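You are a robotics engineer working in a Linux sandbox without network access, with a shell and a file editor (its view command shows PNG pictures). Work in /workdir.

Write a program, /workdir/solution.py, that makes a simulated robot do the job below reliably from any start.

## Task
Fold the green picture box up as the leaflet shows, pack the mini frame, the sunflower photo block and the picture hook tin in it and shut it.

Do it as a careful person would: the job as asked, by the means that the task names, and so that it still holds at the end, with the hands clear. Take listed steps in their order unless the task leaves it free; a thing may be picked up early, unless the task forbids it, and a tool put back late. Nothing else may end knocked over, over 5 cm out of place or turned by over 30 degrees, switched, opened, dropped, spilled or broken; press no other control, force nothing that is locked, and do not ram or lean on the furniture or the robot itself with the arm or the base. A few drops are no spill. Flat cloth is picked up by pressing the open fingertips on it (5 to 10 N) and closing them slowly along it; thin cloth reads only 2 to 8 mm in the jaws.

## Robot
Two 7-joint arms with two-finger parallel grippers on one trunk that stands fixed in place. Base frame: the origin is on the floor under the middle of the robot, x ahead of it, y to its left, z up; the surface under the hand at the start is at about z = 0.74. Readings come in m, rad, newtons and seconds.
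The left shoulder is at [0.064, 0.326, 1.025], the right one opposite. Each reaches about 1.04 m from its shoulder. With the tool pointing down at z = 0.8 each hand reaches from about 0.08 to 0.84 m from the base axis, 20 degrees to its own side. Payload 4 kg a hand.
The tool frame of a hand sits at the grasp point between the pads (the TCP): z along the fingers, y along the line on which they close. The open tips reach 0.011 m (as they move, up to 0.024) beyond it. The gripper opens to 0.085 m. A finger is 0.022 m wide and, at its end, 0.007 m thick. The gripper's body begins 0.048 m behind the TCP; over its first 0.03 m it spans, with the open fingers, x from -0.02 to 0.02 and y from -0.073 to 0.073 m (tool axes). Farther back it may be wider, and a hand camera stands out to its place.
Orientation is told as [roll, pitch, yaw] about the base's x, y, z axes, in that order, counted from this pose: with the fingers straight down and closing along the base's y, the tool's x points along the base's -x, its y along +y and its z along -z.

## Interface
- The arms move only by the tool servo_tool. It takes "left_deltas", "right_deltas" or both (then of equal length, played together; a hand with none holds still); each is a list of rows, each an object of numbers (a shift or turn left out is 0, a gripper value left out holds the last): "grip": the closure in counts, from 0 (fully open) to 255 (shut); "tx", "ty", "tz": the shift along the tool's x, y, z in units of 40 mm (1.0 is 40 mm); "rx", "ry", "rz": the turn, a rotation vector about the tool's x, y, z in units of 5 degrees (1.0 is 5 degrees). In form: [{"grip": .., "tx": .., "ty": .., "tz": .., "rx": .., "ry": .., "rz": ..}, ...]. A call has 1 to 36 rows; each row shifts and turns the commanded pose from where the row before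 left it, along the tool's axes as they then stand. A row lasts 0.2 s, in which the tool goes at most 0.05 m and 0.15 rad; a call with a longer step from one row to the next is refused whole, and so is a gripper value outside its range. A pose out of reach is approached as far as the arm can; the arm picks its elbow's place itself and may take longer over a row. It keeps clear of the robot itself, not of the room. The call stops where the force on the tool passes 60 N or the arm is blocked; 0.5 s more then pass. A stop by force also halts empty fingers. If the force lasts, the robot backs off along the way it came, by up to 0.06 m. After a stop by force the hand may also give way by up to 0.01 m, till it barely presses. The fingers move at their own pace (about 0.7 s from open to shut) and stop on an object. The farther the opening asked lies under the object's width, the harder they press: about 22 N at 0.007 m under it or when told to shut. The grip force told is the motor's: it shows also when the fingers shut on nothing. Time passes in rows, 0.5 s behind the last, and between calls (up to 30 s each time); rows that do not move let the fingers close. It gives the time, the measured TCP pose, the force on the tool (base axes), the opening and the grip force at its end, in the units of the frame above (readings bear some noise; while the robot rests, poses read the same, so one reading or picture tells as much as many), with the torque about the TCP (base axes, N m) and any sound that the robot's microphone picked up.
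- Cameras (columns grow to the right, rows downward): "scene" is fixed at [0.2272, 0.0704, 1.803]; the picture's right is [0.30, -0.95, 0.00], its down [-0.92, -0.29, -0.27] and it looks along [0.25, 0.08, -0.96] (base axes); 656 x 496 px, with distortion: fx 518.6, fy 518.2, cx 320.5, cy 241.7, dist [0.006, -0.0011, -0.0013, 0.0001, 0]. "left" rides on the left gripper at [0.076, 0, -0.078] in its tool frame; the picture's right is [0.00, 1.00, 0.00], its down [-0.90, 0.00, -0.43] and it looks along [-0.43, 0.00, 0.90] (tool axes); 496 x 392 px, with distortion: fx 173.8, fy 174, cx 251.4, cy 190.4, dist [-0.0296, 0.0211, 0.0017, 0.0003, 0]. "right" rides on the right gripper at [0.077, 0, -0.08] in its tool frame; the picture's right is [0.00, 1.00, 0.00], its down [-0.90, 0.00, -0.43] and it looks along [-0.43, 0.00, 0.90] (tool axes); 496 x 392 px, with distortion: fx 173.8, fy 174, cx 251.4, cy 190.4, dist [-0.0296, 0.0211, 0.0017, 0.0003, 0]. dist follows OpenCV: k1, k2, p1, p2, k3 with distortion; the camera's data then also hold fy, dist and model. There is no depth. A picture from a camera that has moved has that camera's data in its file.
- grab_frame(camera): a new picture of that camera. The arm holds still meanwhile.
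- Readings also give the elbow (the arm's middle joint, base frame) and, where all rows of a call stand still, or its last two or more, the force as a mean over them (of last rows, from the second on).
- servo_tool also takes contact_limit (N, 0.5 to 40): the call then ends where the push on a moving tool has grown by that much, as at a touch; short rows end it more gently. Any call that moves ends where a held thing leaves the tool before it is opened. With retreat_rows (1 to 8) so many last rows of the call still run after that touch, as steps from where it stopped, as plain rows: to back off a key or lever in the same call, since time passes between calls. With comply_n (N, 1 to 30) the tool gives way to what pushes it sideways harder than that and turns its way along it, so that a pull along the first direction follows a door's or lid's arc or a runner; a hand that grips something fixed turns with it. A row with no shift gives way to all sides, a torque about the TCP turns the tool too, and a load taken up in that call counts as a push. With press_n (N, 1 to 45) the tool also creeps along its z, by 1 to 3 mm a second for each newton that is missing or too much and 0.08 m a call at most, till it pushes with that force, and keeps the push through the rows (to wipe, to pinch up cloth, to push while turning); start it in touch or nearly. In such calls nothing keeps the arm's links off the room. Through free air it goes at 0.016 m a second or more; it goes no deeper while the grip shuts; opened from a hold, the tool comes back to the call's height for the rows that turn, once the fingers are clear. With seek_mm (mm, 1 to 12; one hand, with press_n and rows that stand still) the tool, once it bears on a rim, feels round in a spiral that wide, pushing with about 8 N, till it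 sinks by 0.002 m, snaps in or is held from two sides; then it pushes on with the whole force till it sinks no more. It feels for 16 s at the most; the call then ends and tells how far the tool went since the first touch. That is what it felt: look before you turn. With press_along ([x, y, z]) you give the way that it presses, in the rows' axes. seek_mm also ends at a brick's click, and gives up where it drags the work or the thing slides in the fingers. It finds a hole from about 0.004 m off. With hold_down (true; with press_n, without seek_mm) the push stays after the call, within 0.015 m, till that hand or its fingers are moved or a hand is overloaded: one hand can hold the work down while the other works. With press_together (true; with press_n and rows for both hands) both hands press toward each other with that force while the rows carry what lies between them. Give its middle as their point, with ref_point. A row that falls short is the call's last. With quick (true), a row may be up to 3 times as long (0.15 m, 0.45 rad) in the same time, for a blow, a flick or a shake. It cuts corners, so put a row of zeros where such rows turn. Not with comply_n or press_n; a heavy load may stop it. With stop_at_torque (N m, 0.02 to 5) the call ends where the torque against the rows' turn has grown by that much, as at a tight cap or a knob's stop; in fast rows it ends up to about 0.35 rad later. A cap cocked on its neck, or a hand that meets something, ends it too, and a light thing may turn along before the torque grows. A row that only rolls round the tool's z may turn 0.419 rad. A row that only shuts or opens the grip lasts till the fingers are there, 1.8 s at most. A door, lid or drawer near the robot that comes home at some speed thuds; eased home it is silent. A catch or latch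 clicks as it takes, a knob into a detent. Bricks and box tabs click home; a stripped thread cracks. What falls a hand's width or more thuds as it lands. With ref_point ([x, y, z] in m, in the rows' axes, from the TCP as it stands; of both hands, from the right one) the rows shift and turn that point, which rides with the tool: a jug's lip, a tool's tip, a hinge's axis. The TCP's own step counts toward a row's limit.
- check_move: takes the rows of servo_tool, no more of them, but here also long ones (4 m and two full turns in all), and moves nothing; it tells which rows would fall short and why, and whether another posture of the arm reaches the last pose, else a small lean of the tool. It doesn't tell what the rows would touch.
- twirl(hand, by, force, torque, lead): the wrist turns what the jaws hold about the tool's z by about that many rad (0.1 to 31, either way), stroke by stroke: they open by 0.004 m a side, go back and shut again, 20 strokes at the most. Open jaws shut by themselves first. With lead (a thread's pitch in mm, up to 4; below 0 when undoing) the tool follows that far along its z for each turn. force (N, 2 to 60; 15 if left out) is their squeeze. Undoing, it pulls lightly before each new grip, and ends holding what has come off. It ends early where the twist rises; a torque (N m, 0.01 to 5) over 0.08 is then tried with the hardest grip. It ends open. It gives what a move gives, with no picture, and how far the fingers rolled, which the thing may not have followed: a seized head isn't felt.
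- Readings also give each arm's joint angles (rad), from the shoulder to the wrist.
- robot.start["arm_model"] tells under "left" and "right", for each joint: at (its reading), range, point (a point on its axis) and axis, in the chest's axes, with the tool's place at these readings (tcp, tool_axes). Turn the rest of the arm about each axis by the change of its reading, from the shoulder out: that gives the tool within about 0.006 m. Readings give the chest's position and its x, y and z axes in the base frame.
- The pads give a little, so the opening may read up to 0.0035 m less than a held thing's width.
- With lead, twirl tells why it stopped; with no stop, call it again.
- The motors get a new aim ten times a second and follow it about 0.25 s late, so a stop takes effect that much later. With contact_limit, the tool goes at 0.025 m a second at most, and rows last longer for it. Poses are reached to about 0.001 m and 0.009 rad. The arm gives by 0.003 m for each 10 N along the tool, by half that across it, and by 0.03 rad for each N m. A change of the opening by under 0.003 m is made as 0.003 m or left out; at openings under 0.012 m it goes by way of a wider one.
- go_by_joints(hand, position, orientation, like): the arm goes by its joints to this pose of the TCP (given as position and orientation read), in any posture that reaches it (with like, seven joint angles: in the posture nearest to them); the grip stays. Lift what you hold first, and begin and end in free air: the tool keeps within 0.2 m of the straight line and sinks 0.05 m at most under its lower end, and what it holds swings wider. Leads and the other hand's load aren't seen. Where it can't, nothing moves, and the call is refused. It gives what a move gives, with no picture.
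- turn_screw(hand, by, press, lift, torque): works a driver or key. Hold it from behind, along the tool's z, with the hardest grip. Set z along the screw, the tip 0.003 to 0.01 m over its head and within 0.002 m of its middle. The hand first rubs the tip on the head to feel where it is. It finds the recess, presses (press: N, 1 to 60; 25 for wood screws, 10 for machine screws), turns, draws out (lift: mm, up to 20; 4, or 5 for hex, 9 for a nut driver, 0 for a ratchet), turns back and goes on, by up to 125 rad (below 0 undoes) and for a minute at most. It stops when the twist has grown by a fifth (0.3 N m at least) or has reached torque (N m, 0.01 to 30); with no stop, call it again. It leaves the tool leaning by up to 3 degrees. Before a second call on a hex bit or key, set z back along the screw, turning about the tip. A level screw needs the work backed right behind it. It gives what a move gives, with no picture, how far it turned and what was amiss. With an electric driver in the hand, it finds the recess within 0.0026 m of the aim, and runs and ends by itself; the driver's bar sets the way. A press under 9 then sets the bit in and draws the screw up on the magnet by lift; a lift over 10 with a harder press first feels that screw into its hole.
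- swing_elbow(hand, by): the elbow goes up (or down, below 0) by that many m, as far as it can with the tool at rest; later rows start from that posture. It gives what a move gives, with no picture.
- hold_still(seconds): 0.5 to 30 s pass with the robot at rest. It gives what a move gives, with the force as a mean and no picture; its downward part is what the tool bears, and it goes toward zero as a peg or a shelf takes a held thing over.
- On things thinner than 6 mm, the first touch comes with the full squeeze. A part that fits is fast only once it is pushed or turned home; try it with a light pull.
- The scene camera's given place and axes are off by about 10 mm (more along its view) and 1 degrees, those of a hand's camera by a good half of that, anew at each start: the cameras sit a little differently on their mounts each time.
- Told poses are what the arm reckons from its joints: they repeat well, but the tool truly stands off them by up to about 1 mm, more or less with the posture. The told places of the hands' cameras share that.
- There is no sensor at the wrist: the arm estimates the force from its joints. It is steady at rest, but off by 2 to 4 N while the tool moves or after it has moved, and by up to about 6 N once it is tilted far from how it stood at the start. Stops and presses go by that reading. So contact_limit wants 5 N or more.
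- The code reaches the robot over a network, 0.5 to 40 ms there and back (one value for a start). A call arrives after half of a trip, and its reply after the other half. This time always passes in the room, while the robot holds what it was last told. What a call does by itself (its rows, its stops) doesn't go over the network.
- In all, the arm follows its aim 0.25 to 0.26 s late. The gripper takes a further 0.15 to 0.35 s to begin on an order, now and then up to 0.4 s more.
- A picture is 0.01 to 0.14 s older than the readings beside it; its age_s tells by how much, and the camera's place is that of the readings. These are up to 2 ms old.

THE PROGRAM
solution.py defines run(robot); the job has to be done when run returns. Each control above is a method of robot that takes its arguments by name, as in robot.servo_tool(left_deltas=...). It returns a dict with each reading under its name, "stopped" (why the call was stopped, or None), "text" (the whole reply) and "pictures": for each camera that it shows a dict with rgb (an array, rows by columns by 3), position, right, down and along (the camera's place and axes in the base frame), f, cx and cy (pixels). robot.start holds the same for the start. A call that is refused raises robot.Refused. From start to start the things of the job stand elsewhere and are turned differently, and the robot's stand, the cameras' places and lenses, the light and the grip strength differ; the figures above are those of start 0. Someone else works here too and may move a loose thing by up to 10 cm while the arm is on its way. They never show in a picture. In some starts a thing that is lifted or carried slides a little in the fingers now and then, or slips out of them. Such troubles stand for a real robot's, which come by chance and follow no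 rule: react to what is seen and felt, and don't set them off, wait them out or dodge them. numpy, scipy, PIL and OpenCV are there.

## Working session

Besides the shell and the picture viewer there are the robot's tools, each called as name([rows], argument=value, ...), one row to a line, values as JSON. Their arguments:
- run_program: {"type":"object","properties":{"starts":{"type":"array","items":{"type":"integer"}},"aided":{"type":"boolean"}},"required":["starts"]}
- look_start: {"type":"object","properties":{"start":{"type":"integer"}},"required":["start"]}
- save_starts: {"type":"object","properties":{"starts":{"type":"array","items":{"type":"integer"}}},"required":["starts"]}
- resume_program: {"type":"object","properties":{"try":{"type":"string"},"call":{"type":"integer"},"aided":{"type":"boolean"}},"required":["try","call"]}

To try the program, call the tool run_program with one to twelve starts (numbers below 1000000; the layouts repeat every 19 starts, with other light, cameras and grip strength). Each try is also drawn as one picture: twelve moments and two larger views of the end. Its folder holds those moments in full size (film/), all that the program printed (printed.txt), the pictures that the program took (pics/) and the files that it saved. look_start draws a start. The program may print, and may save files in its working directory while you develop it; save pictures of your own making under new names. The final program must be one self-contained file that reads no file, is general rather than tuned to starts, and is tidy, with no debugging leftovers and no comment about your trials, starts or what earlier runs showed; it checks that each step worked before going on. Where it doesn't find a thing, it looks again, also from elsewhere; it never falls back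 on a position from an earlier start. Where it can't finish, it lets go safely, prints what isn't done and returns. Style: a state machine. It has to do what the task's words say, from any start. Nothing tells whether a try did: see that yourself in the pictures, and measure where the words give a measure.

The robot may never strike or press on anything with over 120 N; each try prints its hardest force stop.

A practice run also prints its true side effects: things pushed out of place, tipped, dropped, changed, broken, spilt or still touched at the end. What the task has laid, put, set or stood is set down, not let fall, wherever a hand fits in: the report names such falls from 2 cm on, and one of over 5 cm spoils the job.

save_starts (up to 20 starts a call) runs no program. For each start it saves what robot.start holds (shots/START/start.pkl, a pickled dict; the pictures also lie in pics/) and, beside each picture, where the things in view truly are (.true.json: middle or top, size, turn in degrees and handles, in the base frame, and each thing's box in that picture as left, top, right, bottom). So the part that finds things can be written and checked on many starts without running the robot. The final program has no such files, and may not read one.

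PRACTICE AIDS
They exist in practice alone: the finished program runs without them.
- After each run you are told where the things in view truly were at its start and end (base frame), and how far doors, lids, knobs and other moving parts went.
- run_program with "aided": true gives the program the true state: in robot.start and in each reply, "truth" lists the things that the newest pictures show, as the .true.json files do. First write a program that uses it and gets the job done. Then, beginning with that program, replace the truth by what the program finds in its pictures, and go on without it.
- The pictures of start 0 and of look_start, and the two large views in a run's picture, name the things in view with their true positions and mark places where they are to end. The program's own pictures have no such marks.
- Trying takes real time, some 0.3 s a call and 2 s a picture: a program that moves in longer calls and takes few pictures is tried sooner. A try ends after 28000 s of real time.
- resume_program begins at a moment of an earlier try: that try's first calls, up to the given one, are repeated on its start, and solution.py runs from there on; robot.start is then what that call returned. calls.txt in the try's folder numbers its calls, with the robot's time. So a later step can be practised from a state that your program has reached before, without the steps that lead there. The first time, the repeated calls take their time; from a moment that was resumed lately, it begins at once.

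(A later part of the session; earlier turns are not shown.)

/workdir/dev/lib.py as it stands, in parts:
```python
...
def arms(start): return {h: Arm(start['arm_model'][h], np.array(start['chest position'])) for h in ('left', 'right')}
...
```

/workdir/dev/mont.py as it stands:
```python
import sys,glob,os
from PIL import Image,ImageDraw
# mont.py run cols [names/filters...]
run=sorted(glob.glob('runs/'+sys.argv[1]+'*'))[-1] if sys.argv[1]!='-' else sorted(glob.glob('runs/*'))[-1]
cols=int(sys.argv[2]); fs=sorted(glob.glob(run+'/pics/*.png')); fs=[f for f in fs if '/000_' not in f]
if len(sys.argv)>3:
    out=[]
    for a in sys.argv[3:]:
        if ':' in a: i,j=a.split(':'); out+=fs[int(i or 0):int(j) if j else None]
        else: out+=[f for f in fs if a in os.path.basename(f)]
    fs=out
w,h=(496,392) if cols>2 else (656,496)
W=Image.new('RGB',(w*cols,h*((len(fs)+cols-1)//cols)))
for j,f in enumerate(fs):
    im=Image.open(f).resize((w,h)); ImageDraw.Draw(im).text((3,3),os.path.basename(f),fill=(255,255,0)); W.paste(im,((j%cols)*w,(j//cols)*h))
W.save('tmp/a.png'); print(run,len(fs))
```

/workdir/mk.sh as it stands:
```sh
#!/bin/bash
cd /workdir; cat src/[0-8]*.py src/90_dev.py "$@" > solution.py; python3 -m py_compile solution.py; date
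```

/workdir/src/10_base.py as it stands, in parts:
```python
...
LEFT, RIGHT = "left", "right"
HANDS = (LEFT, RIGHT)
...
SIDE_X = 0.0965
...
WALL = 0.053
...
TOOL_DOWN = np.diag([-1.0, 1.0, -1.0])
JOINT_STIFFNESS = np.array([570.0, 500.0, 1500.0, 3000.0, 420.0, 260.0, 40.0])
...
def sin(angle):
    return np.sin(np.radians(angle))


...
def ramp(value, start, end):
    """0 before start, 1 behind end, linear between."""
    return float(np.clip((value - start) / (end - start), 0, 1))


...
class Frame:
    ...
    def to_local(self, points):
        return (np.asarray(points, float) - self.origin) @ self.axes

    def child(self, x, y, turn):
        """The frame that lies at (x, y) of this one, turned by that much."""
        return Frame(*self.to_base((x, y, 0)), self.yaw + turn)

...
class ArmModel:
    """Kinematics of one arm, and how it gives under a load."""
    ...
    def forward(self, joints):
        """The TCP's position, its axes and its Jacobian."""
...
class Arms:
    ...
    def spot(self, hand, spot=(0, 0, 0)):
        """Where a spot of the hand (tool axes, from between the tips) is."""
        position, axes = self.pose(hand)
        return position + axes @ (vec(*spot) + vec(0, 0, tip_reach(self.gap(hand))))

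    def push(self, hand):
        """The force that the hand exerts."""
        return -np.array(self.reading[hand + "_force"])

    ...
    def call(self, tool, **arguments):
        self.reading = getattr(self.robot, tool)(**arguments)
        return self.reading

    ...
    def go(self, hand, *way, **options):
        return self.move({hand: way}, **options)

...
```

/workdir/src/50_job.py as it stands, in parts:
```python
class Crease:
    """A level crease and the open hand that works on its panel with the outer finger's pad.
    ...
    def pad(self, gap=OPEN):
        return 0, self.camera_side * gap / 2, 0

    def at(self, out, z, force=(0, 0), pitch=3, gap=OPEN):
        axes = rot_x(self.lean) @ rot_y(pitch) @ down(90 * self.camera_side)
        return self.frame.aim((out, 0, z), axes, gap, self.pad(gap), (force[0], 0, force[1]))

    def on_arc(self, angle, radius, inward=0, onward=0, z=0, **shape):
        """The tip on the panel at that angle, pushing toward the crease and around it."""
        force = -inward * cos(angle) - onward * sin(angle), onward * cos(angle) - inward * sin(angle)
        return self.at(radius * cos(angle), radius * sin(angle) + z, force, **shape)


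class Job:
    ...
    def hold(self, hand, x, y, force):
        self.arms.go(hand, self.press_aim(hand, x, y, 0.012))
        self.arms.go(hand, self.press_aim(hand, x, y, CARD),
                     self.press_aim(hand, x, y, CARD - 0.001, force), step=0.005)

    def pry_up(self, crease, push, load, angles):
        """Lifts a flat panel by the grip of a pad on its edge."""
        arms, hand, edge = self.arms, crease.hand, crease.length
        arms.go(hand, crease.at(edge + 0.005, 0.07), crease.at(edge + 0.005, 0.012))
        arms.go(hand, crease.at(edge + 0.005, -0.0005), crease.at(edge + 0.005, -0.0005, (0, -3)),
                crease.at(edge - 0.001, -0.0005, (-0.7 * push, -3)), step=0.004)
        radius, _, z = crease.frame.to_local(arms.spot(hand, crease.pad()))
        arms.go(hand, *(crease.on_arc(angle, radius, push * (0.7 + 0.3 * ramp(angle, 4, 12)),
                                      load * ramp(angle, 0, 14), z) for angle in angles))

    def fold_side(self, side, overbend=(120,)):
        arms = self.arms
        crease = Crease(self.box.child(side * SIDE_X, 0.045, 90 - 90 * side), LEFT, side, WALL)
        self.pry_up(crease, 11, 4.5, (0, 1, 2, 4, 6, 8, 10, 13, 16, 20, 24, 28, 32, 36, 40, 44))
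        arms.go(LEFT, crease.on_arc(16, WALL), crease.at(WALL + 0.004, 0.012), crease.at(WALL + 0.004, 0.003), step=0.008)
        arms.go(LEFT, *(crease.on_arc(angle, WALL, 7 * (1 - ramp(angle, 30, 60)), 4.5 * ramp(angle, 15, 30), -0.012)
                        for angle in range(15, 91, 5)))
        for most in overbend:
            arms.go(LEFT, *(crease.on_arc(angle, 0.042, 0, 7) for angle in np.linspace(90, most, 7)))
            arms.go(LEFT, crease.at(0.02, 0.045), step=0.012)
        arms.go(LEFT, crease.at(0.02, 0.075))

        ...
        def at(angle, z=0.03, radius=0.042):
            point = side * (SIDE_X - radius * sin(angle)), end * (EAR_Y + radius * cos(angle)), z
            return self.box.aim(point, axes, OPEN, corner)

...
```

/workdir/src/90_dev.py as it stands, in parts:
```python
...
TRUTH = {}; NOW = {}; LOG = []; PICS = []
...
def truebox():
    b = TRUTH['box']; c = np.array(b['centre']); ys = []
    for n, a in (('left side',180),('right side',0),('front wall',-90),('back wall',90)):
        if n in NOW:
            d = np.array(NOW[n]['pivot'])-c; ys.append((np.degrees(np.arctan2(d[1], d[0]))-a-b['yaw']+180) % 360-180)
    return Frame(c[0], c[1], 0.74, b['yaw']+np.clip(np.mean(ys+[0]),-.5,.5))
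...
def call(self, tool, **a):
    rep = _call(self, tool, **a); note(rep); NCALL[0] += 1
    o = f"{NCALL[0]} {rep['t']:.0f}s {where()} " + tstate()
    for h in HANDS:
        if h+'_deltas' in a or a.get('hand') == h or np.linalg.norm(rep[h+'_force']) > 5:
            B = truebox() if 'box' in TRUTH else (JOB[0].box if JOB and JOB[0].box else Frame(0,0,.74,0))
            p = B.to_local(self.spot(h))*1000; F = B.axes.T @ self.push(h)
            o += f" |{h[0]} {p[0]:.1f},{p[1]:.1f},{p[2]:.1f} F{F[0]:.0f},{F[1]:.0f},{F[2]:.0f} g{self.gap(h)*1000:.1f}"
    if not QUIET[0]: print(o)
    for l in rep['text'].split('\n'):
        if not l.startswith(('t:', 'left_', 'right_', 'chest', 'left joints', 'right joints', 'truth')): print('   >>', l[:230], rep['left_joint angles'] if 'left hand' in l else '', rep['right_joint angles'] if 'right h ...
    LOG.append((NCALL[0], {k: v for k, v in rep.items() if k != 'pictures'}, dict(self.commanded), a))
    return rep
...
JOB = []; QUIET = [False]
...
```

```bash
cd /workdir && head -24 runs/012_start0/printed.txt | cut -c1-150; python3 dev/mont.py - 2
```

```text
1 31s experiment:409 box=0.552,0.218,0.741,-10,0  |r 20.6,-60.2,85.7 F-2,-0,-0 g85.0
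2 32s hold:310 box=0.552,0.218,0.741,-10,0  |r 19.9,-60.1,17.7 F-2,-1,0 g85.0
3 34s hold:311 box=0.552,0.218,0.741,-10,0  |r 15.4,-60.1,6.7 F-6,-7,-32 g87.0
4 36s pry_up:317 box=0.552,0.218,0.741,-10,0  |l -113.0,44.1,14.7 F2,2,0 g85.0 |r 15.2,-60.2,6.6 F-6,-6,-32 g87.0
5 38s pry_up:318 box=0.552,0.218,0.741,-10,0  |l -106.1,44.4,2.5 F5,0,-2 g85.0 |r 15.2,-60.3,6.6 F-6,-6,-32 g87.0
6 42s pry_up:321 box=0.552,0.218,0.741,-10,0  |l -86.5,44.7,41.0 F1,-1,0 g85.0 |r 15.1,-60.3,6.6 F-6,-6,-32 g87.0
7 44s fold_side:328 box=0.552,0.218,0.741,-10,0  |l -113.2,44.0,5.3 F2,-0,-0 g85.0 |r 15.1,-60.4,6.6 F-6,-6,-32 g87.0
8 47s fold_side:329 box=0.552,0.218,0.741,-10,0  |l -52.3,44.7,45.1 F3,1,0 g85.0 |r 15.0,-60.4,6.6 F-5,-6,-32 g87.0
9 49s fold_side:332 box=0.552,0.218,0.741,-10,0  |l -40.6,44.8,44.1 F1,-0,-1 g85.0 |r 15.1,-60.5,6.6 F-5,-6,-32 g87.0
10 50s fold_side:333 box=0.552,0.218,0.741,-10,0  |l -75.6,44.8,47.6 F0,-0,0 g85.0 |r 15.0,-60.6,6.6 F-6,-6,-32 g87.0
11 52s fold_side:332 box=0.552,0.218,0.741,-10,0  |l -36.3,45.1,41.9 F1,-1,1 g85.0 |r 15.0,-60.6,6.6 F-5,-6,-32 g87.0
12 54s fold_side:333 box=0.552,0.218,0.741,-10,0  |l -75.9,44.4,47.7 F1,-0,1 g85.0 |r 15.0,-60.6,6.6 F-5,-6,-33 g87.0
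13 56s fold_side:332 box=0.552,0.217,0.741,-10,0  |l -32.3,45.9,39.1 F2,1,-2 g85.0 |r 14.7,-59.6,6.6 F-5,-6,-32 g87.0
14 57s fold_side:333 box=0.552,0.217,0.741,-10,0  |l -75.4,45.5,47.8 F1,0,-1 g85.0 |r 14.7,-59.7,6.6 F-5,-6,-32 g87.0
15 58s fold_side:334 box=0.552,0.217,0.741,-10,0  |l -75.2,45.2,77.2 F3,-0,1 g85.0 |r 14.8,-59.7,6.6 F-5,-6,-33 g87.0
16 pic right experiment:411 box=0.552,0.217,0.741,-10,0 
17 60s experiment:412 box=0.552,0.217,0.741,-10,0  |r 20.3,-59.2,17.7 F-2,0,0 g85.0
18 61s hold:310 box=0.552,0.217,0.741,-10,0  |r -19.4,-60.9,17.5 F-2,-0,-1 g85.0
19 63s hold:311 box=0.552,0.217,0.741,-10,0  |r -21.4,-60.7,7.2 F-3,-8,-30 g86.6
20 65s pry_up:317 box=0.552,0.217,0.741,-10,0  |l 111.3,45.5,13.2 F0,0,-1 g85.0 |r -21.7,-60.8,7.2 F-3,-7,-30 g86.6
21 67s pry_up:318 box=0.552,0.217,0.741,-10,0  |l 105.9,44.8,1.0 F-8,-2,-4 g85.4 |r -21.8,-60.9,7.2 F-3,-7,-31 g86.6
22 71s pry_up:321 box=0.548,0.217,0.741,-9,0 Rs=37 |l 94.5,45.0,33.8 F-10,-1,-1 g85.4 |r -22.1,-61.2,7.1 F0,-4,-32 g86.6
23 73s fold_side:328 box=0.548,0.217,0.741,-9,0 Rs=15 |l 114.8,42.8,3.8 F1,0,1 g85.0 |r -22.1,-61.2,7.1 F-0,-4,-32 g86.6
24 76s fold_side:329 box=0.548,0.217,0.741,-9,0 Rs=86 |l 57.7,43.3,42.2 F-2,1,-2 g85.0 |r -22.2,-61.3,7.1 F0,-4,-32 g86.6
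runs/012_start0 4
```

View /workdir/tmp/a.png

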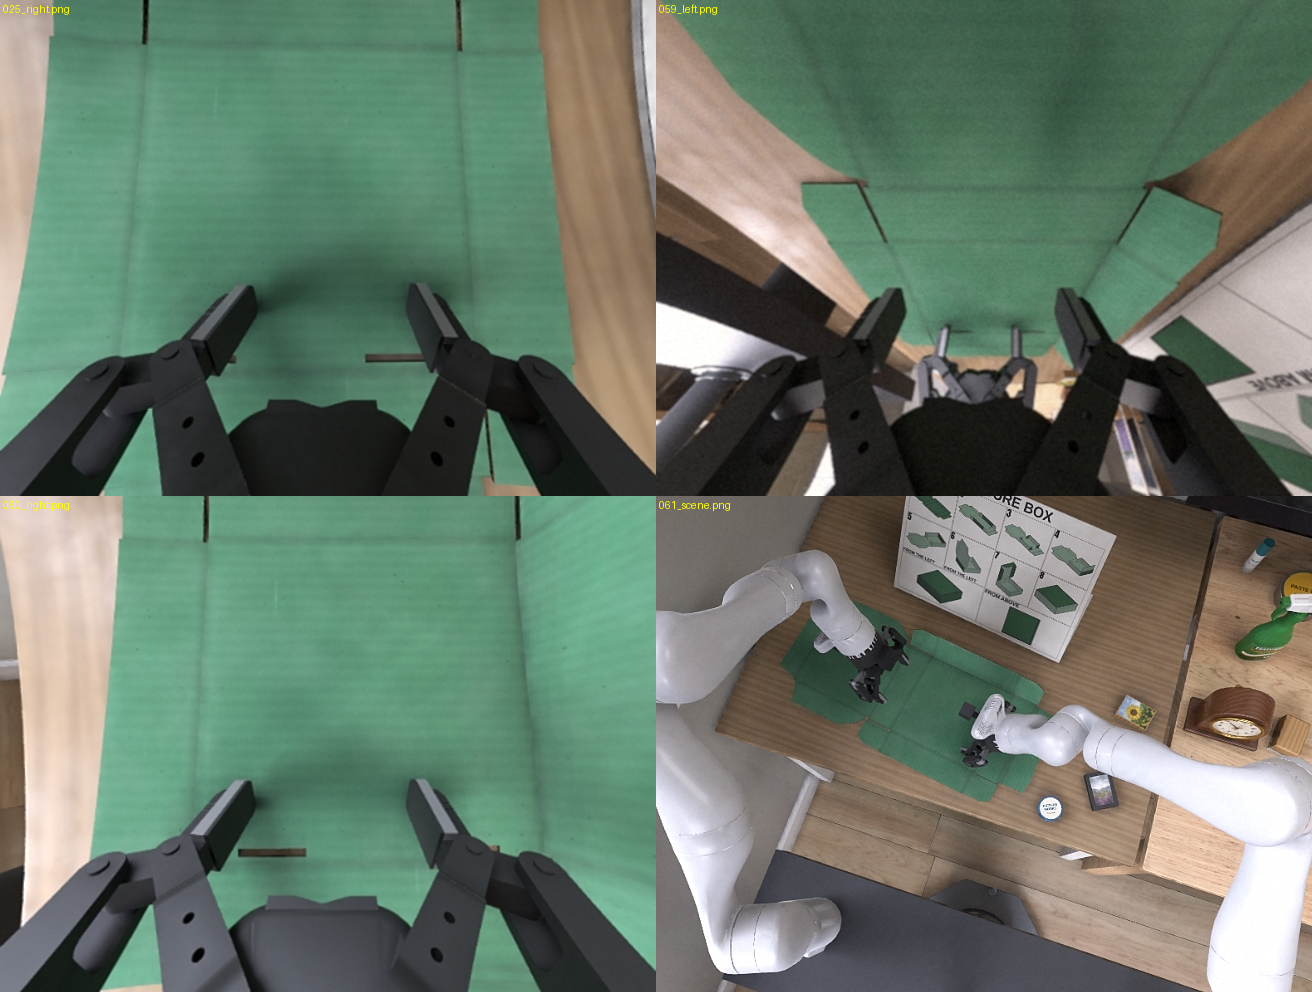

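```bash
cd /workdir && sed -n '1,4p;28,31p' runs/012_start0/calls.txt | cut -c1-150; python3 - <<'EOF'
s=open('src/50_job.py').read()
s=s.replace('''        arms.go(hand, crease.at(edge + 0.005, -0.0005), crease.at(edge + 0.005, -0.0005, (0, -3)),
                crease.at(edge - 0.001, -0.0005, (-0.7 * push, -3)), step=0.004)''','''        arms.go(hand, crease.at(edge + 0.005, -0.0005), crease.at(edge + 0.005, -0.0005, (0, -5)),
                crease.at(edge - 0.001, -0.0005, (-3, -5)), crease.at(edge - 0.001, -0.0005, (-0.8 * push, -4)), step=0.004)''')
open('src/50_job.py','w').write(s)
EOF
cat > dev/x.py <<'EOF'
def experiment(robot):
    j = Job(robot); JOB.append(j); arms = j.arms; j.box = box = truebox()
    side=-1
    crease = Crease(box.child(side * SIDE_X, 0.045, 90 - 90 * side), LEFT, side, WALL)
    j.pry_up(crease, 11, 4.5, (0, 1, 2, 4, 6, 8, 10, 13, 16, 20, 24, 28, 32, 36, 40, 44))
    arms.go(LEFT, crease.on_arc(16, WALL), crease.at(WALL + 0.004, 0.012), crease.at(WALL + 0.004, 0.003), step=0.008)
    if TRUTH['left side']['now'] < 8: return
    arms.go(LEFT, *(crease.on_arc(angle, WALL, 7 * (1 - ramp(angle, 30, 60)), 4.5 * ramp(angle, 15, 30), -0.012) for angle in range(15, 91, 5)))
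    arms.go(LEFT, crease.at(0.055, 0.03), step=0.02)
    for most, wait in ((90,0),(90,8),(105,0),(120,0),(120,8),(135,0),(150,0),(165,0)):
        arms.go(LEFT, *(crease.on_arc(angle, 0.042, 0, 6) for angle in np.linspace(50, most, 8)))
        if wait: arms.call('hold_still', seconds=wait)
        arms.go(LEFT, *(crease.on_arc(angle, 0.046) for angle in np.linspace(most, 40, 6)))
EOF
./mk.sh dev/x.py
```

```text
1 11.3 s go_by_joints
2 25.3 s go_by_joints
3 30.9 s servo_tool
4 31.9 s servo_tool
28 79.7 s servo_tool
29 80.4 s servo_tool
30 82.9 s servo_tool
31 85.6 s servo_tool
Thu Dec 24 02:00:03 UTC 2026
```

resume_program(try="012_start0", call=5, aided=true)

```text
start 0: the program ran to its end; ended at 44 s after 4 calls; force stops 0; side effects: picture box is still touched; picture: runs/013_start0/film.png
truly, at the start (base frame, m): green picture box middle [0.552, 0.218, 0.741], turned -10.0 degrees; mini frame middle [0.479, -0.131, 0.748], turned -62.0 degrees; green picture box inside top [0.553, 0.22, 0.743], turned -10.0 degrees; sunflower photo block middle [0.664, -0.159, 0.748], turned -14.0 degrees; picture hook tin middle [0.409, -0.04, 0.748], turned -66.0 degrees; green picture box left side middle [0.431, 0.24, 0.741], turned to 0.0 degrees (shut 90.0, open 0.0); green picture box left back ear middle [0.454, 0.366, 0.741], turned to 0.0 degrees (shut 90.0, open 0.0); green picture box back wall middle [0.575, 0.344, 0.741], turned to -0.0 degrees (shut 90.0, open 0.0); green picture box left front ear middle [0.408, 0.115, 0.741], turned to -0.0 degrees (shut 90.0, open 0.0); green picture box front wall middle [0.529, 0.092, 0.741], turned to -0.0 degrees (shut 90.0, open 0.0); green picture box wall top middle [0.524, 0.062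, 0.741], turned to -0.0 degrees (shut 90.0, open 0.0); green picture box right side middle [0.673, 0.196, 0.741], turned to 0.0 degrees (shut 90.0, open 0.0); green picture box left lid wing middle [0.487, 0.489, 0.741], turned to 0.0 degrees (shut 90.0, open 0.0); green picture box inner wall middle [0.518, 0.033, 0.741], turned to 0.0 degrees (shut 90.0, open 0.0); green picture box right back ear middle [0.696, 0.321, 0.741], turned to 0.0 degrees (shut 90.0, open 0.0); green picture box lid middle [0.598, 0.465, 0.741], turned to 0.0 degrees (shut 90.0, open 0.0)
truly, at the end (base frame, m): green picture box middle [0.552, 0.218, 0.741], turned -10.0 degrees; mini frame middle [0.479, -0.131, 0.748], turned -62.0 degrees; green picture box inside top [0.552, 0.219, 0.743], turned -10.0 degrees; sunflower photo block middle [0.664, -0.159, 0.748], turned -14.0 degrees; picture hook tin middle [0.409, -0.04, 0.748], turned -66.0 degrees; green picture box left side middle [0.431, 0.24, 0.742], turned to 0.1 degrees (shut 90.0, open 0.0); green picture box front wall middle [0.529, 0.091, 0.741], turned to 0.0 degrees (shut 90.0, open 0.0); green picture box left back ear middle [0.454, 0.365, 0.742], turned to 0.0 degrees (shut 90.0, open 0.0); green picture box wall top middle [0.523, 0.062, 0.742], turned to -0.0 degrees (shut 90.0, open 0.0); green picture box inner wall middle [0.518, 0.033, 0.742], turned to -0.0 degrees (shut 90.0, open 0.0); green picture box right front ear middle [0.65, 0.07, 0.741], turned to 0.0 degrees (shut 90.0, open 0.0); green picture box right side middle [0.673, 0.195, 0.741], turned to 0.0 degrees (shut 90.0, open 0.0); green picture box back wall middle [0.575, 0.344, 0.741], turned to 0.0 degrees (shut 90.0, open 0.0); green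 picture box left front ear middle [0.408, 0.114, 0.742], turned to 0.0 degrees (shut 90.0, open 0.0); green picture box left lid wing middle [0.487, 0.489, 0.742], turned to -0.0 degrees (shut 90.0, open 0.0); green picture box right back ear middle [0.696, 0.321, 0.742], turned to 0.0 degrees (shut 90.0, open 0.0)
truly, parts that move: green picture box left side turns from 90 (shut) to 0 (open) degrees: 0 at the start, 0 to 0.4 on the way, 0.1 at the end; green picture box left back ear turns from 90 (shut) to 0 (open) degrees: 0 at the start, 0 to 0 on the way, 0 at the end; green picture box back wall turns from 90 (shut) to 0 (open) degrees: -0 at the start, -0 to -0 on the way, 0 at the end; green picture box left front ear turns from 90 (shut) to 0 (open) degrees: -0 at the start, -0 to -0 on the way, 0 at the end; green picture box front wall turns from 90 (shut) to 0 (open) degrees: -0 at the start, -0 to -0 on the way, 0 at the end; green picture box wall top turns from 90 (shut) to 0 (open) degrees: -0 at the start, -0 to -0 on the way, -0 at the end; green picture box right side turns from 90 (shut) to 0 (open) degrees: 0 at the start, 0 to 0 on the way, 0 at the end; green picture box left lid wing turns from 90 (shut) to 0 (open) degrees: 0 at the start, 0 to 0 on the way, -0 at the end
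1 36s pry_up:317 box=0.552,0.218,0.741,-10,0  |l -113.2,44.9,13.9 F2,2,-0 g85.0 |r 15.3,-60.2,6.7 F-6,-7,-32 g87.0
2 38s pry_up:318 box=0.552,0.218,0.741,-10,0  |l -106.2,44.8,1.7 F6,-0,-2 g85.0 |r 15.3,-60.3,6.7 F-6,-7,-32 g87.0
3 42s pry_up:321 box=0.552,0.218,0.741,-10,0  |l -85.9,44.6,40.1 F1,-1,-0 g85.0 |r 15.3,-60.4,6.7 F-6,-6,-32 g87.0
4 44s experiment:411 box=0.552,0.218,0.741,-10,0  |l -112.1,44.7,5.2 F-0,-1,-1 g85.0 |r 15.3,-60.4,6.7 F-5,-6,-33 g87.0
```

```bash
cd /workdir && cat > dev/x.py <<'EOF'
def experiment(robot):
    j = Job(robot); JOB.append(j); arms = j.arms; j.box = box = truebox()
    side=-1
    crease = Crease(box.child(side * SIDE_X, 0.045, 90 - 90 * side), LEFT, side, WALL)
    edge = WALL; hand = LEFT
    def rep():
        p = crease.frame.to_local(arms.spot(LEFT, crease.pad()))*1000; F = crease.frame.axes.T@arms.push(LEFT); ang = TRUTH['left side']['now']
        print(f"({p[0]:.1f},{p[2]:.1f}|{53.2*sin(ang):.1f}|{-F[0]:.0f},{F[2]:.0f})", end=' ')
    QUIET[0] = True
    arms.go(hand, crease.at(edge + 0.005, 0.07), crease.at(edge + 0.005, 0.012))
    arms.go(hand, crease.at(edge + 0.005, -0.0005), crease.at(edge + 0.005, -0.0005, (0, -5)), step=0.004); rep()
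    for n in (0,3,6,9,12,14):
        arms.go(hand, crease.at(edge - 0.001, -0.0005, (-n, -5)), step=0.004); rep()
    radius, _, z = crease.frame.to_local(arms.spot(hand, crease.pad()))
    for fz in (-3,0):
        arms.go(hand, crease.at(radius, z, (-11, fz))); rep()
    for angles in ((1,2),(3,4),(6,8),(10,13),(16,20),(24,28),(32,36,40,44)):
        arms.go(hand, *(crease.on_arc(angle, radius, 11, 4.5 * ramp(angle, 0, 14), z) for angle in angles)); rep()
    print(); QUIET[0] = False
    arms.go(LEFT, crease.on_arc(16, WALL), crease.at(WALL + 0.004, 0.012), crease.at(WALL + 0.004, 0.003), step=0.008)
    if TRUTH['left side']['now'] < 8: return
    arms.go(LEFT, *(crease.on_arc(angle, WALL, 7 * (1 - ramp(angle, 30, 60)), 4.5 * ramp(angle, 15, 30), -0.012) for angle in range(15, 91, 5)))
    arms.go(LEFT, crease.at(0.055, 0.03), step=0.02)
    for most, wait in ((90,0),(90,8),(105,0),(120,0),(120,8),(135,0),(150,0),(165,0)):
        arms.go(LEFT, *(crease.on_arc(angle, 0.042, 0, 6) for angle in np.linspace(50, most, 8)))
        if wait: arms.call('hold_still', seconds=wait)
        arms.go(LEFT, *(crease.on_arc(angle, 0.046) for angle in np.linspace(most, 40, 6)))
EOF
sed -i "s/ or np.linalg.norm(rep\[h+'_force'\]) > 5:/:/" src/90_dev.py
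./mk.sh dev/x.py
```

```text
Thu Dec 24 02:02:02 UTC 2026
```

resume_program(try="012_start0", call=5, aided=true)

```text
start 0: the program ran to its end; ended at 52 s after 18 calls; force stops 0; side effects: picture box is still touched; picture: runs/014_start0/film.png
truly, at the start (base frame, m): green picture box middle [0.552, 0.218, 0.741], turned -10.0 degrees; mini frame middle [0.479, -0.131, 0.748], turned -62.0 degrees; green picture box inside top [0.553, 0.22, 0.743], turned -10.0 degrees; sunflower photo block middle [0.664, -0.159, 0.748], turned -14.0 degrees; picture hook tin middle [0.409, -0.04, 0.748], turned -66.0 degrees; green picture box left side middle [0.431, 0.24, 0.741], turned to 0.0 degrees (shut 90.0, open 0.0); green picture box left back ear middle [0.454, 0.366, 0.741], turned to 0.0 degrees (shut 90.0, open 0.0); green picture box back wall middle [0.575, 0.344, 0.741], turned to -0.0 degrees (shut 90.0, open 0.0); green picture box left front ear middle [0.408, 0.115, 0.741], turned to -0.0 degrees (shut 90.0, open 0.0); green picture box front wall middle [0.529, 0.092, 0.741], turned to -0.0 degrees (shut 90.0, open 0.0); green picture box wall top middle [0.524, 0.062, 0.741], turned to -0.0 degrees (shut 90.0, open 0.0); green picture box right side middle [0.673, 0.196, 0.741], turned to 0.0 degrees (shut 90.0, open 0.0); green picture box left lid wing middle [0.487, 0.489, 0.741], turned to 0.0 degrees (shut 90.0, open 0.0); green picture box inner wall middle [0.518, 0.033, 0.741], turned to 0.0 degrees (shut 90.0, open 0.0); green picture box right back ear middle [0.696, 0.321, 0.741], turned to 0.0 degrees (shut 90.0, open 0.0); green picture box lid middle [0.598, 0.465, 0.741], turned to 0.0 degrees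 (shut 90.0, open 0.0)
truly, at the end (base frame, m): green picture box middle [0.552, 0.217, 0.741], turned -11.0 degrees; mini frame middle [0.479, -0.131, 0.748], turned -62.0 degrees; green picture box inside top [0.553, 0.219, 0.743], turned -11.0 degrees; sunflower photo block middle [0.664, -0.159, 0.748], turned -14.0 degrees; picture hook tin middle [0.409, -0.04, 0.748], turned -66.0 degrees; green picture box left side middle [0.431, 0.24, 0.741], turned to 0.0 degrees (shut 90.0, open 0.0); green picture box front wall middle [0.529, 0.091, 0.741], turned to 0.0 degrees (shut 90.0, open 0.0); green picture box left back ear middle [0.455, 0.365, 0.742], turned to 0.0 degrees (shut 90.0, open 0.0); green picture box wall top middle [0.523, 0.062, 0.742], turned to -0.0 degrees (shut 90.0, open 0.0); green picture box inner wall middle [0.518, 0.033, 0.742], turned to -0.0 degrees (shut 90.0, open 0.0); green picture box right front ear middle [0.65, 0.069, 0.742], turned to 0.0 degrees (shut 90.0, open 0.0); green picture box right side middle [0.673, 0.195, 0.741], turned to 0.0 degrees (shut 90.0, open 0.0); green picture box back wall middle [0.576, 0.343, 0.741], turned to 0.0 degrees (shut 90.0, open 0.0); green picture box left front ear middle [0.408, 0.115, 0.741], turned to 0.0 degrees (shut 90.0, open 0.0); green picture box left lid wing middle [0.488, 0.489, 0.742], turned to -0.0 degrees (shut 90.0, open 0.0); green picture box right back ear middle [0.697, 0.32, 0.742], turned to 0.0 degrees (shut 90.0, open 0.0)
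truly, parts that move: green picture box left side turns from 90 (shut) to 0 (open) degrees: 0 at the start, 0 to 14 on the way, 0 at the end; green picture box left back ear turns from 90 (shut) to 0 (open) degrees: 0 at the start, 0 to 0 on the way, 0 at the end; green picture box back wall turns from 90 (shut) to 0 (open) degrees: -0 at the start, -0 to -0 on the way, 0 at the end; green picture box left front ear turns from 90 (shut) to 0 (open) degrees: -0 at the start, -0 to -0 on the way, 0 at the end; green picture box front wall turns from 90 (shut) to 0 (open) degrees: -0 at the start, -0 to -0 on the way, 0 at the end; green picture box wall top turns from 90 (shut) to 0 (open) degrees: -0 at the start, -0 to -0 on the way, -0 at the end; green picture box right side turns from 90 (shut) to 0 (open) degrees: 0 at the start, 0 to 0 on the way, 0 at the end; green picture box left lid wing turns from 90 (shut) to 0 (open) degrees: 0 at the start, 0 to 0 on the way, -0 at the end
(60.3,-0.7|0.0|-0,-3) (56.8,-0.1|0.0|6,-5) (53.9,-0.2|0.0|4,-3) (52.3,-0.1|0.0|3,-2) (52.3,0.0|0.2|5,-1) (52.1,0.3|0.6|8,1) (52.0,0.5|0.7|9,1) (51.7,1.4|1.7|10,-0) (51.6,1.4|1.7|10,-0) (51.2,3.7|3.8|11,-0) (51.4,5.2|5.5|10,1) (50.7,8.3|8.9|11,3) (49.4,13.3|12.9|9,3) (40.4,21.3|0.0|2,2) (38.9,28.0|0.0|1,2) (31.5,38.6|0.0|1,1) 
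18 52s experiment:425 box=0.552,0.217,0.741,-11,0  |l -111.7,45.3,4.2 F1,-1,0 g85.0
```

```bash
cd /workdir && cat > tmp/fitc.py <<'EOF'
import pickle,glob,numpy as np,sys
exec(open('src/10_base.py').read())
np.set_printoptions(precision=2,suppress=True,linewidth=200)
st=pickle.load(open('shots/0/start.pkl','rb')); M={h:ArmModel(st['arm_model'][h],np.array(st['chest position'])) for h in HANDS}
A=[];b=[];tags=[]
for f in sorted(glob.glob('runs/01[0-9]_start0/log.pkl')):
    L=pickle.load(open(f,'rb'))
    for i in range(len(L)-1):
        n,rep,_,a=L[i]; cmd=L[i+1][2]
        for h in HANDS:
            if h+'_deltas' not in a or rep['stopped']: continue
            F=np.array(rep[h+'_force']); 
            if np.linalg.norm(F)<5: continue
            q=np.array(rep[h+'_joint angles']); _,ax,J=M[h].forward(q)
            R=Rotation.from_euler('xyz',rep[h+'_orientation']).as_matrix()@TOOL_DOWN
            d=np.r_[np.array(rep[h+'_position'])-cmd[h][0], 0.2*Rotation.from_matrix(R@cmd[h][1].T).as_rotvec()]
            tau=J.T@np.r_[F,np.array(rep[h+'_moment'])]
            Jw=J*np.array([1,1,1,.2,.2,.2])[:,None]
            A.append(Jw*tau); b.append(d); tags.append((f[5:8],n,h,F))
from scipy.optimize import nnls
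x,_=nnls(np.vstack(A),np.concatenate(b)); print(1/(x+1e-9),len(b))
for i in range(0,len(b),6): print(tags[i],b[i][:3]*1000,(A[i]@x)[:3]*1000,(A[i]@(1/JOINT_STIFFNESS))[:3]*1000)
EOF
python3 tmp/fitc.py
```

```text
[1.00e+09 6.94e+02 6.81e+02 1.14e+03 4.49e+02 7.56e+02 1.00e+09] 78
('010', 5, 'right', array([ 2.7, -0.5, 10.4])) [ 3.5   3.56 10.71] [3.92 3.59 9.85] [ 6.46  2.35 12.28]
('011', 6, 'left', array([ 5.7, -2.9,  2.3])) [ 3.5  -0.38  2.6 ] [ 3.37 -1.48  3.57] [ 4.23 -2.59  4.1 ]
('011', 12, 'left', array([ 6.3, -1.8, -1.9])) [ 2.29  0.03 -0.19] [ 2.25 -0.84  1.23] [ 3.22 -1.53  1.03]
('011', 21, 'left', array([ 6.6, -0.4, -0.3])) [ 3.82 -0.2   1.39] [ 3.33 -0.21  2.51] [ 4.65 -0.19  2.66]
('011', 30, 'left', array([10.8, -2.8,  4.3])) [ 5.92 -0.77  5.09] [ 6.54 -1.48  6.61] [ 8.37 -2.25  7.63]
('011', 36, 'left', array([10.3, -1.4, -2.3])) [4.59 0.23 1.78] [ 3.98 -0.36  2.33] [ 5.63 -0.63  2.15]
('011', 45, 'left', array([11.5, -0.8, -1.1])) [ 5.56 -0.41  3.7 ] [ 5.15 -0.38  3.63] [ 7.14 -0.35  3.74]
('011', 54, 'left', array([ 3.4, -1.2,  3.6])) [ 1.74 -0.5   3.67] [ 3.09 -0.79  3.73] [ 3.94 -1.23  4.44]
('011', 61, 'left', array([ 7.7, -0.8, -3.1])) [ 1.31 -0.48 -0.07] [ 2.26 -0.05  0.59] [ 3.57 -0.09  0.01]
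('011', 95, 'left', array([ 7.1, -3. ,  2.5])) [ 2.22 -1.19  4.66] [ 3.75 -1.06  4.51] [ 4.98 -2.62  5.22]
('011', 101, 'left', array([ 4.5, -0.8, -2.4])) [ 1.44 -0.76  1.27] [ 1.3  -0.06  0.29] [ 2.16 -0.71  0.02]
('012', 25, 'left', array([1.9, 0.3, 5.3])) [ 1.52 -1.36  2.38] [ 2.77 -0.43  3.34] [ 3.29 -0.22  4.1 ]
('014', 9, 'left', array([-9.7,  2.4,  0.3])) [-6.46  0.3  -1.84] [-5.11  0.84 -2.13] [-5.87  1.08 -2.33]
```

```bash
cd /workdir && cat > tmp/fitc.py <<'EOF'
import pickle,glob,numpy as np,sys
exec(open('src/10_base.py').read())
np.set_printoptions(precision=1,suppress=True,linewidth=200)
S=[]
for f in sorted(glob.glob('runs/0*_start*/log.pkl')):
    if f[5:8]<'010': continue
    st=pickle.load(open('shots/%d/start.pkl'%(int(f.split('start')[1].split('/')[0])%19),'rb')); M={h:ArmModel(st['arm_model'][h],np.array(st['chest position'])) for h in HANDS}
    L=pickle.load(open(f,'rb'))
    for i in range(len(L)-1):
        n,rep,_,a=L[i]; cmd=L[i+1][2]
        for h in HANDS:
            if h+'_deltas' not in a or rep['stopped']: continue
            F=np.array(rep[h+'_force']); 
            if np.linalg.norm(F)<5: continue
            q=np.array(rep[h+'_joint angles']); _,ax,J=M[h].forward(q)
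            R=Rotation.from_euler('xyz',rep[h+'_orientation']).as_matrix()@TOOL_DOWN
            d=np.r_[np.array(rep[h+'_position'])-cmd[h][0], 0.25*Rotation.from_matrix(R@cmd[h][1].T).as_rotvec()]
            Jt=J[:3]+np.cross(J[3:].T,ax[:,2]*0.011).T
            Jw=J*np.array([1,1,1,.25,.25,.25])[:,None]
            P=np.eye(6); P[3:,3:]-=np.outer(ax[:,2],ax[:,2])
            S.append((P@Jw,Jt,P@d,F,(f[5:8],n,h)))
def res(lk,show=False):
    out=[]
    for i,(Jw,Jt,d,F,t) in enumerate(S):
        C=Jw/np.exp(np.r_[lk,lk[-1]])@Jt.T
        A=np.vstack([C/0.0005,np.eye(3)/1.5]); b=np.r_[d/0.0005,F/1.5]
        f=np.linalg.lstsq(A,b,rcond=None)[0]; out.append(A@f-b)
        if show and i%max(1,len(S)//14)==0: print(t,F,f,d*1000,C@f*1000)
    return np.concatenate(out)
r=least_squares(res,np.log([800,800,800,800,400,400]),loss='soft_l1'); print(np.exp(r.x),np.sqrt(np.mean(r.fun**2)),np.sqrt(np.mean(res(np.log(JOINT_STIFFNESS[:6]))**2))); res(r.x,True)
EOF
python3 tmp/fitc.py
```

```text
[5175.6  630.1  818.3  996.4   95.4  729.1] 0.9672553558992515 1.1757730761277558
('010', 5, 'right') [ 2.7 -0.5 10.4] [ 0.6 -1.1 10. ] [ 3.5  3.6 10.7  2.4 -1.6 -0.7] [ 3.7  3.8 10.1  3.2 -2.4 -1. ]
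('011', 3, 'right') [ 3.9  6.4 31.8] [-1.8  3.6 31.4] [ 7.8 11.5 29.9  7.9 -3.4 -1.1] [ 8.4 13.4 27.6  9.4 -6.2 -2.6]
('011', 10, 'left') [ 6.3 -2.1 -0.1] [ 6.  -0.8 -2.3] [ 2.5 -0.1  0.3  0.2 -1.4 -0. ] [ 2.2  0.   0.9 -0.  -1.4 -0. ]
('011', 18, 'left') [ 7.1 -2.2  1.2] [ 7.5 -1.   1.4] [ 4.7 -0.3  4.   0.  -2.6 -0. ] [ 4.4 -0.3  3.9 -0.2 -3.1 -0. ]
('011', 23, 'left') [ 7.6 -1.2 -0.5] [ 7.6 -0.8 -2.2] [ 3.6  0.   1.1  0.2 -1.7 -0. ] [ 3.   0.2  1.5  0.1 -2.  -0. ]
('011', 31, 'left') [11.9 -0.6  0.4] [10.3 -1.4 -0.8] [ 4.9 -0.2  3.6 -0.1 -3.1 -0. ] [ 5.  -0.2  3.6 -0.2 -3.4 -0. ]
('011', 36, 'left') [10.3 -1.4 -2.3] [10.3 -1.  -3.1] [ 4.6  0.2  1.8  0.6 -2.2 -0. ] [ 4.1  0.4  2.   0.2 -2.7 -0. ]
('011', 44, 'left') [11.3 -3.  -1.3] [11.9 -2.1 -1.7] [ 5.9 -0.9  3.5 -0.1 -3.4 -0. ] [ 5.4 -0.7  3.7 -0.5 -3.7 -0. ]
('011', 49, 'left') [ 9.7 -2.3 -3.4] [11.3 -1.6 -2.2] [ 5.2 -0.4  3.   0.2 -3.2 -0. ] [ 4.8 -0.2  2.9 -0.2 -3.3 -0. ]
('011', 58, 'left') [ 5.2 -2.2 -1.1] [ 4.4 -1.  -1.9] [ 1.2 -0.4  0.4 -0.3 -0.9  0. ] [ 1.4 -0.5  0.4 -0.4 -0.9  0. ]
('011', 66, 'left') [ 1.6 -1.4  5. ] [-1.  -0.1  4.2] [ 0.7 -0.6  3.3 -0.   0.  -0. ] [ 1.1 -0.6  2.8 -0.4 -1.   0. ]
('011', 96, 'left') [ 7.1 -2.1 -1.3] [ 5.2 -1.9 -0.2] [ 1.2 -0.9  2.8 -0.2 -1.2  0. ] [ 2.1 -0.9  2.1 -0.6 -1.6 -0. ]
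('011', 101, 'left') [ 4.5 -0.8 -2.4] [ 4.5 -1.5 -1.2] [ 1.4 -0.8  1.3 -0.1 -0.7  0. ] [ 1.5 -0.6  0.9 -0.4 -1.   0. ]
('012', 22, 'left') [10.3 -0.4  0.8] [12.8 -1.5 -0.2] [ 7.   0.   3.5 -1.4 -4.7  0. ] [ 6.  -0.4  4.5 -0.3 -4.2 -0. ]
('014', 7, 'left') [-8.3  1.3 -0.9] [-10.3   1.   -0.1] [-7.1  0.4 -1.6  0.8  4.3  0. ] [-6.5  0.6 -2.8  0.4  3.9 -0. ]
('014', 12, 'left') [-10.    2.5  -0.8] [-10.7   2.2  -0.6] [-7.2  0.8 -2.8  1.2  3.7  0. ] [-6.8  1.2 -3.   0.7  4.1  0. ]
```

```bash
cd /workdir && cat >> tmp/fitc.py <<'EOF'
for idx in ([0,0,0,0,1,1],[0,1,0,2,3,3]):
    r=least_squares(lambda v:res(v[idx]),np.log([600.]*(max(idx)+1)),loss='soft_l1'); print(idx,np.exp(r.x),np.sqrt(np.mean(r.fun**2)))
EOF
python3 tmp/fitc.py | tail -2
```

```text
[0, 0, 0, 0, 1, 1] [ 717.5 1189.2] 1.0550783480014267
[0, 1, 0, 2, 3, 3] [ 783.9  630.4 1019.5  717.1] 0.988055957608215
```

```bash
cd /workdir && sed -i 's/^JOINT_STIFFNESS = .*/JOINT_STIFFNESS = np.array([750.0, 640.0, 800.0, 950.0, 700.0, 700.0, 700.0])/' src/10_base.py && python3 - <<'EOF'
s=open('dev/x.py').read()
s=s.replace('''    for n in (0,3,6,9,12,14):
        arms.go(hand, crease.at(edge - 0.001, -0.0005, (-n, -5)), step=0.004); rep()''','''    for n,d in ((7,5),(7,15),(14,15)):
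        arms.go(hand, crease.at(edge - 0.001, -0.0015, (-n, -d)), step=0.004); rep()''').replace("for fz in (-3,0):","for fz in (-7,0):").replace("(-11, fz)","(-13, fz)").replace("radius, 11, 4.5","radius, 13, 4.5")
open('dev/x.py','w').write(s)
EOF
./mk.sh dev/x.py
```

```text
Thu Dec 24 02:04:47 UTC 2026
```

resume_program(try="012_start0", call=5, aided=true)

```text
start 0: the program ran to its end; ended at 50 s after 15 calls; force stops 0; side effects: picture box is still touched; picture: runs/015_start0/film.png
truly, at the start (base frame, m): green picture box middle [0.552, 0.218, 0.741], turned -10.0 degrees; mini frame middle [0.479, -0.131, 0.748], turned -62.0 degrees; green picture box inside top [0.553, 0.22, 0.743], turned -10.0 degrees; sunflower photo block middle [0.664, -0.159, 0.748], turned -14.0 degrees; picture hook tin middle [0.409, -0.04, 0.748], turned -66.0 degrees; green picture box left side middle [0.431, 0.24, 0.741], turned to 0.0 degrees (shut 90.0, open 0.0); green picture box left back ear middle [0.454, 0.366, 0.741], turned to 0.0 degrees (shut 90.0, open 0.0); green picture box back wall middle [0.575, 0.344, 0.741], turned to -0.0 degrees (shut 90.0, open 0.0); green picture box left front ear middle [0.408, 0.115, 0.741], turned to -0.0 degrees (shut 90.0, open 0.0); green picture box front wall middle [0.529, 0.092, 0.741], turned to -0.0 degrees (shut 90.0, open 0.0); green picture box wall top middle [0.524, 0.062, 0.741], turned to -0.0 degrees (shut 90.0, open 0.0); green picture box right side middle [0.673, 0.196, 0.741], turned to 0.0 degrees (shut 90.0, open 0.0); green picture box left lid wing middle [0.487, 0.489, 0.741], turned to 0.0 degrees (shut 90.0, open 0.0); green picture box inner wall middle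 [0.518, 0.033, 0.741], turned to 0.0 degrees (shut 90.0, open 0.0); green picture box right back ear middle [0.696, 0.321, 0.741], turned to 0.0 degrees (shut 90.0, open 0.0); green picture box lid middle [0.598, 0.465, 0.741], turned to 0.0 degrees (shut 90.0, open 0.0)
truly, at the end (base frame, m): green picture box middle [0.552, 0.217, 0.741], turned -11.0 degrees; mini frame middle [0.479, -0.131, 0.748], turned -62.0 degrees; green picture box inside top [0.553, 0.219, 0.743], turned -11.0 degrees; sunflower photo block middle [0.664, -0.159, 0.748], turned -14.0 degrees; picture hook tin middle [0.409, -0.04, 0.748], turned -66.0 degrees; green picture box left side middle [0.431, 0.24, 0.742], turned to 0.1 degrees (shut 90.0, open 0.0); green picture box front wall middle [0.529, 0.091, 0.741], turned to 0.0 degrees (shut 90.0, open 0.0); green picture box left back ear middle [0.455, 0.365, 0.742], turned to 0.0 degrees (shut 90.0, open 0.0); green picture box wall top middle [0.523, 0.062, 0.742], turned to -0.0 degrees (shut 90.0, open 0.0); green picture box inner wall middle [0.518, 0.033, 0.742], turned to -0.0 degrees (shut 90.0, open 0.0); green picture box right front ear middle [0.65, 0.069, 0.742], turned to 0.0 degrees (shut 90.0, open 0.0); green picture box right side middle [0.673, 0.195, 0.741], turned to 0.0 degrees (shut 90.0, open 0.0); green picture box back wall middle [0.576, 0.343, 0.741], turned to 0.0 degrees (shut 90.0, open 0.0); green picture box left front ear middle [0.408, 0.115, 0.742], turned to 0.0 degrees (shut 90.0, open 0.0); green picture box left lid wing middle [0.488, 0.489, 0.742], turned to -0.0 degrees (shut 90.0, open 0.0); green picture box right back ear middle [0.697, 0.32, 0.742], turned to 0.0 degrees (shut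 90.0, open 0.0)
truly, parts that move: green picture box left side turns from 90 (shut) to 0 (open) degrees: 0 at the start, 0 to 13.9 on the way, 0.1 at the end; green picture box left back ear turns from 90 (shut) to 0 (open) degrees: 0 at the start, 0 to 0 on the way, 0 at the end; green picture box back wall turns from 90 (shut) to 0 (open) degrees: -0 at the start, -0 to -0 on the way, 0 at the end; green picture box left front ear turns from 90 (shut) to 0 (open) degrees: -0 at the start, -0 to -0 on the way, 0 at the end; green picture box front wall turns from 90 (shut) to 0 (open) degrees: -0 at the start, -0 to -0 on the way, 0 at the end; green picture box wall top turns from 90 (shut) to 0 (open) degrees: -0 at the start, -0 to -0 on the way, -0 at the end; green picture box right side turns from 90 (shut) to 0 (open) degrees: 0 at the start, 0 to 0 on the way, 0 at the end; green picture box left lid wing turns from 90 (shut) to 0 (open) degrees: 0 at the start, 0 to 0 on the way, -0 at the end
(60.0,-0.2|0.0|2,-4) (52.3,-0.1|0.0|4,-4) (52.7,-0.3|0.0|2,-9) (52.2,-0.2|0.0|5,-6) (52.2,0.0|0.2|7,-2) (51.7,1.7|2.0|10,1) (51.5,3.7|4.1|11,-0) (51.1,5.1|5.7|12,2) (50.8,8.2|8.7|12,2) (49.5,12.6|12.8|10,4) (41.4,21.5|0.1|1,-0) (39.0,28.4|0.1|1,1) (32.5,38.3|0.1|1,1) 
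15 50s experiment:425 box=0.552,0.217,0.741,-11,0  |l -113.0,45.1,4.9 F1,0,-0 g85.0
```

```bash
cd /workdir && python3 - <<'EOF'
s=open('src/50_job.py').read()
i=s.index('    def pry_up'); k=s.index('    def fold_side')
s=s[:i]+'''    def pry_up(self, crease, push, load, angles):
        """Lifts a flat panel by the grip of a pad on its edge."""
        arms, hand, edge = self.arms, crease.hand, crease.length
        arms.go(hand, crease.at(edge + 0.005, 0.07), crease.at(edge + 0.005, 0.012))
        idle = arms.push(hand)
        arms.go(hand, crease.at(edge + 0.005, -0.001), crease.at(edge + 0.005, -0.001, (0, -5)),
                crease.at(edge - 0.002, -0.001, (-4, -5)), crease.at(edge - 0.002, -0.001, (-push - 2, -5)), step=0.004)
        radius = crease.frame.to_local(arms.spot(hand, crease.pad()))[0]
        arms.go(hand, *(crease.at(radius, z, (-push, 0)) for z in (0, 0.001, 0.002, 0.003)))
        felt = (idle - arms.push(hand)) @ crease.frame.axes[:, 0]
        print(radius, felt)
        push += np.clip(push - felt, -2, 5)
        arms.go(hand, *(crease.on_arc(angle, radius, push, load * ramp(angle, 0, 14)) for angle in angles))

'''+s[k:]
open('src/50_job.py','w').write(s)
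EOF
cat > dev/x.py <<'EOF'
def experiment(robot):
    j = Job(robot); JOB.append(j); arms = j.arms; j.box = box = truebox()
    side=-1
    j.hold(RIGHT, 0.04, -0.03, (-4,0,-36))
    crease = Crease(box.child(side * SIDE_X, 0.0, 90 - 90 * side), LEFT, side, WALL)
    j.pry_up(crease, 13, 5, (4, 6, 8, 10, 13, 16, 20, 24, 28, 32, 36, 40, 44))
    arms.go(LEFT, crease.on_arc(16, WALL), crease.at(WALL + 0.006, 0.012), step=0.008)
    crease = Crease(box.child(side * SIDE_X, 0.08, 90 - 90 * side), LEFT, side, WALL)
    arms.go(LEFT, crease.at(WALL + 0.006, 0.012), crease.at(WALL + 0.004, 0.003))
    if TRUTH['left side']['now'] < 8: return
    arms.go(LEFT, *(crease.on_arc(angle, WALL, 7 * (1 - ramp(angle, 30, 60)), 4.5 * ramp(angle, 15, 30), -0.012) for angle in range(15, 91, 5)))
    arms.go(LEFT, crease.at(0.055, 0.03), step=0.02)
    for most, wait in ((90,0),(90,8),(105,0),(120,0),(120,8),(135,0),(150,0),(165,0)):
        arms.go(LEFT, *(crease.on_arc(angle, 0.042, 0, 6) for angle in np.linspace(50, most, 8)))
        if wait: arms.call('hold_still', seconds=wait)
        arms.go(LEFT, *(crease.on_arc(angle, 0.046) for angle in np.linspace(most, 40, 6)), crease.at(0.055, 0.03))
EOF
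./mk.sh dev/x.py
```

```text
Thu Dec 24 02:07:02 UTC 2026
```

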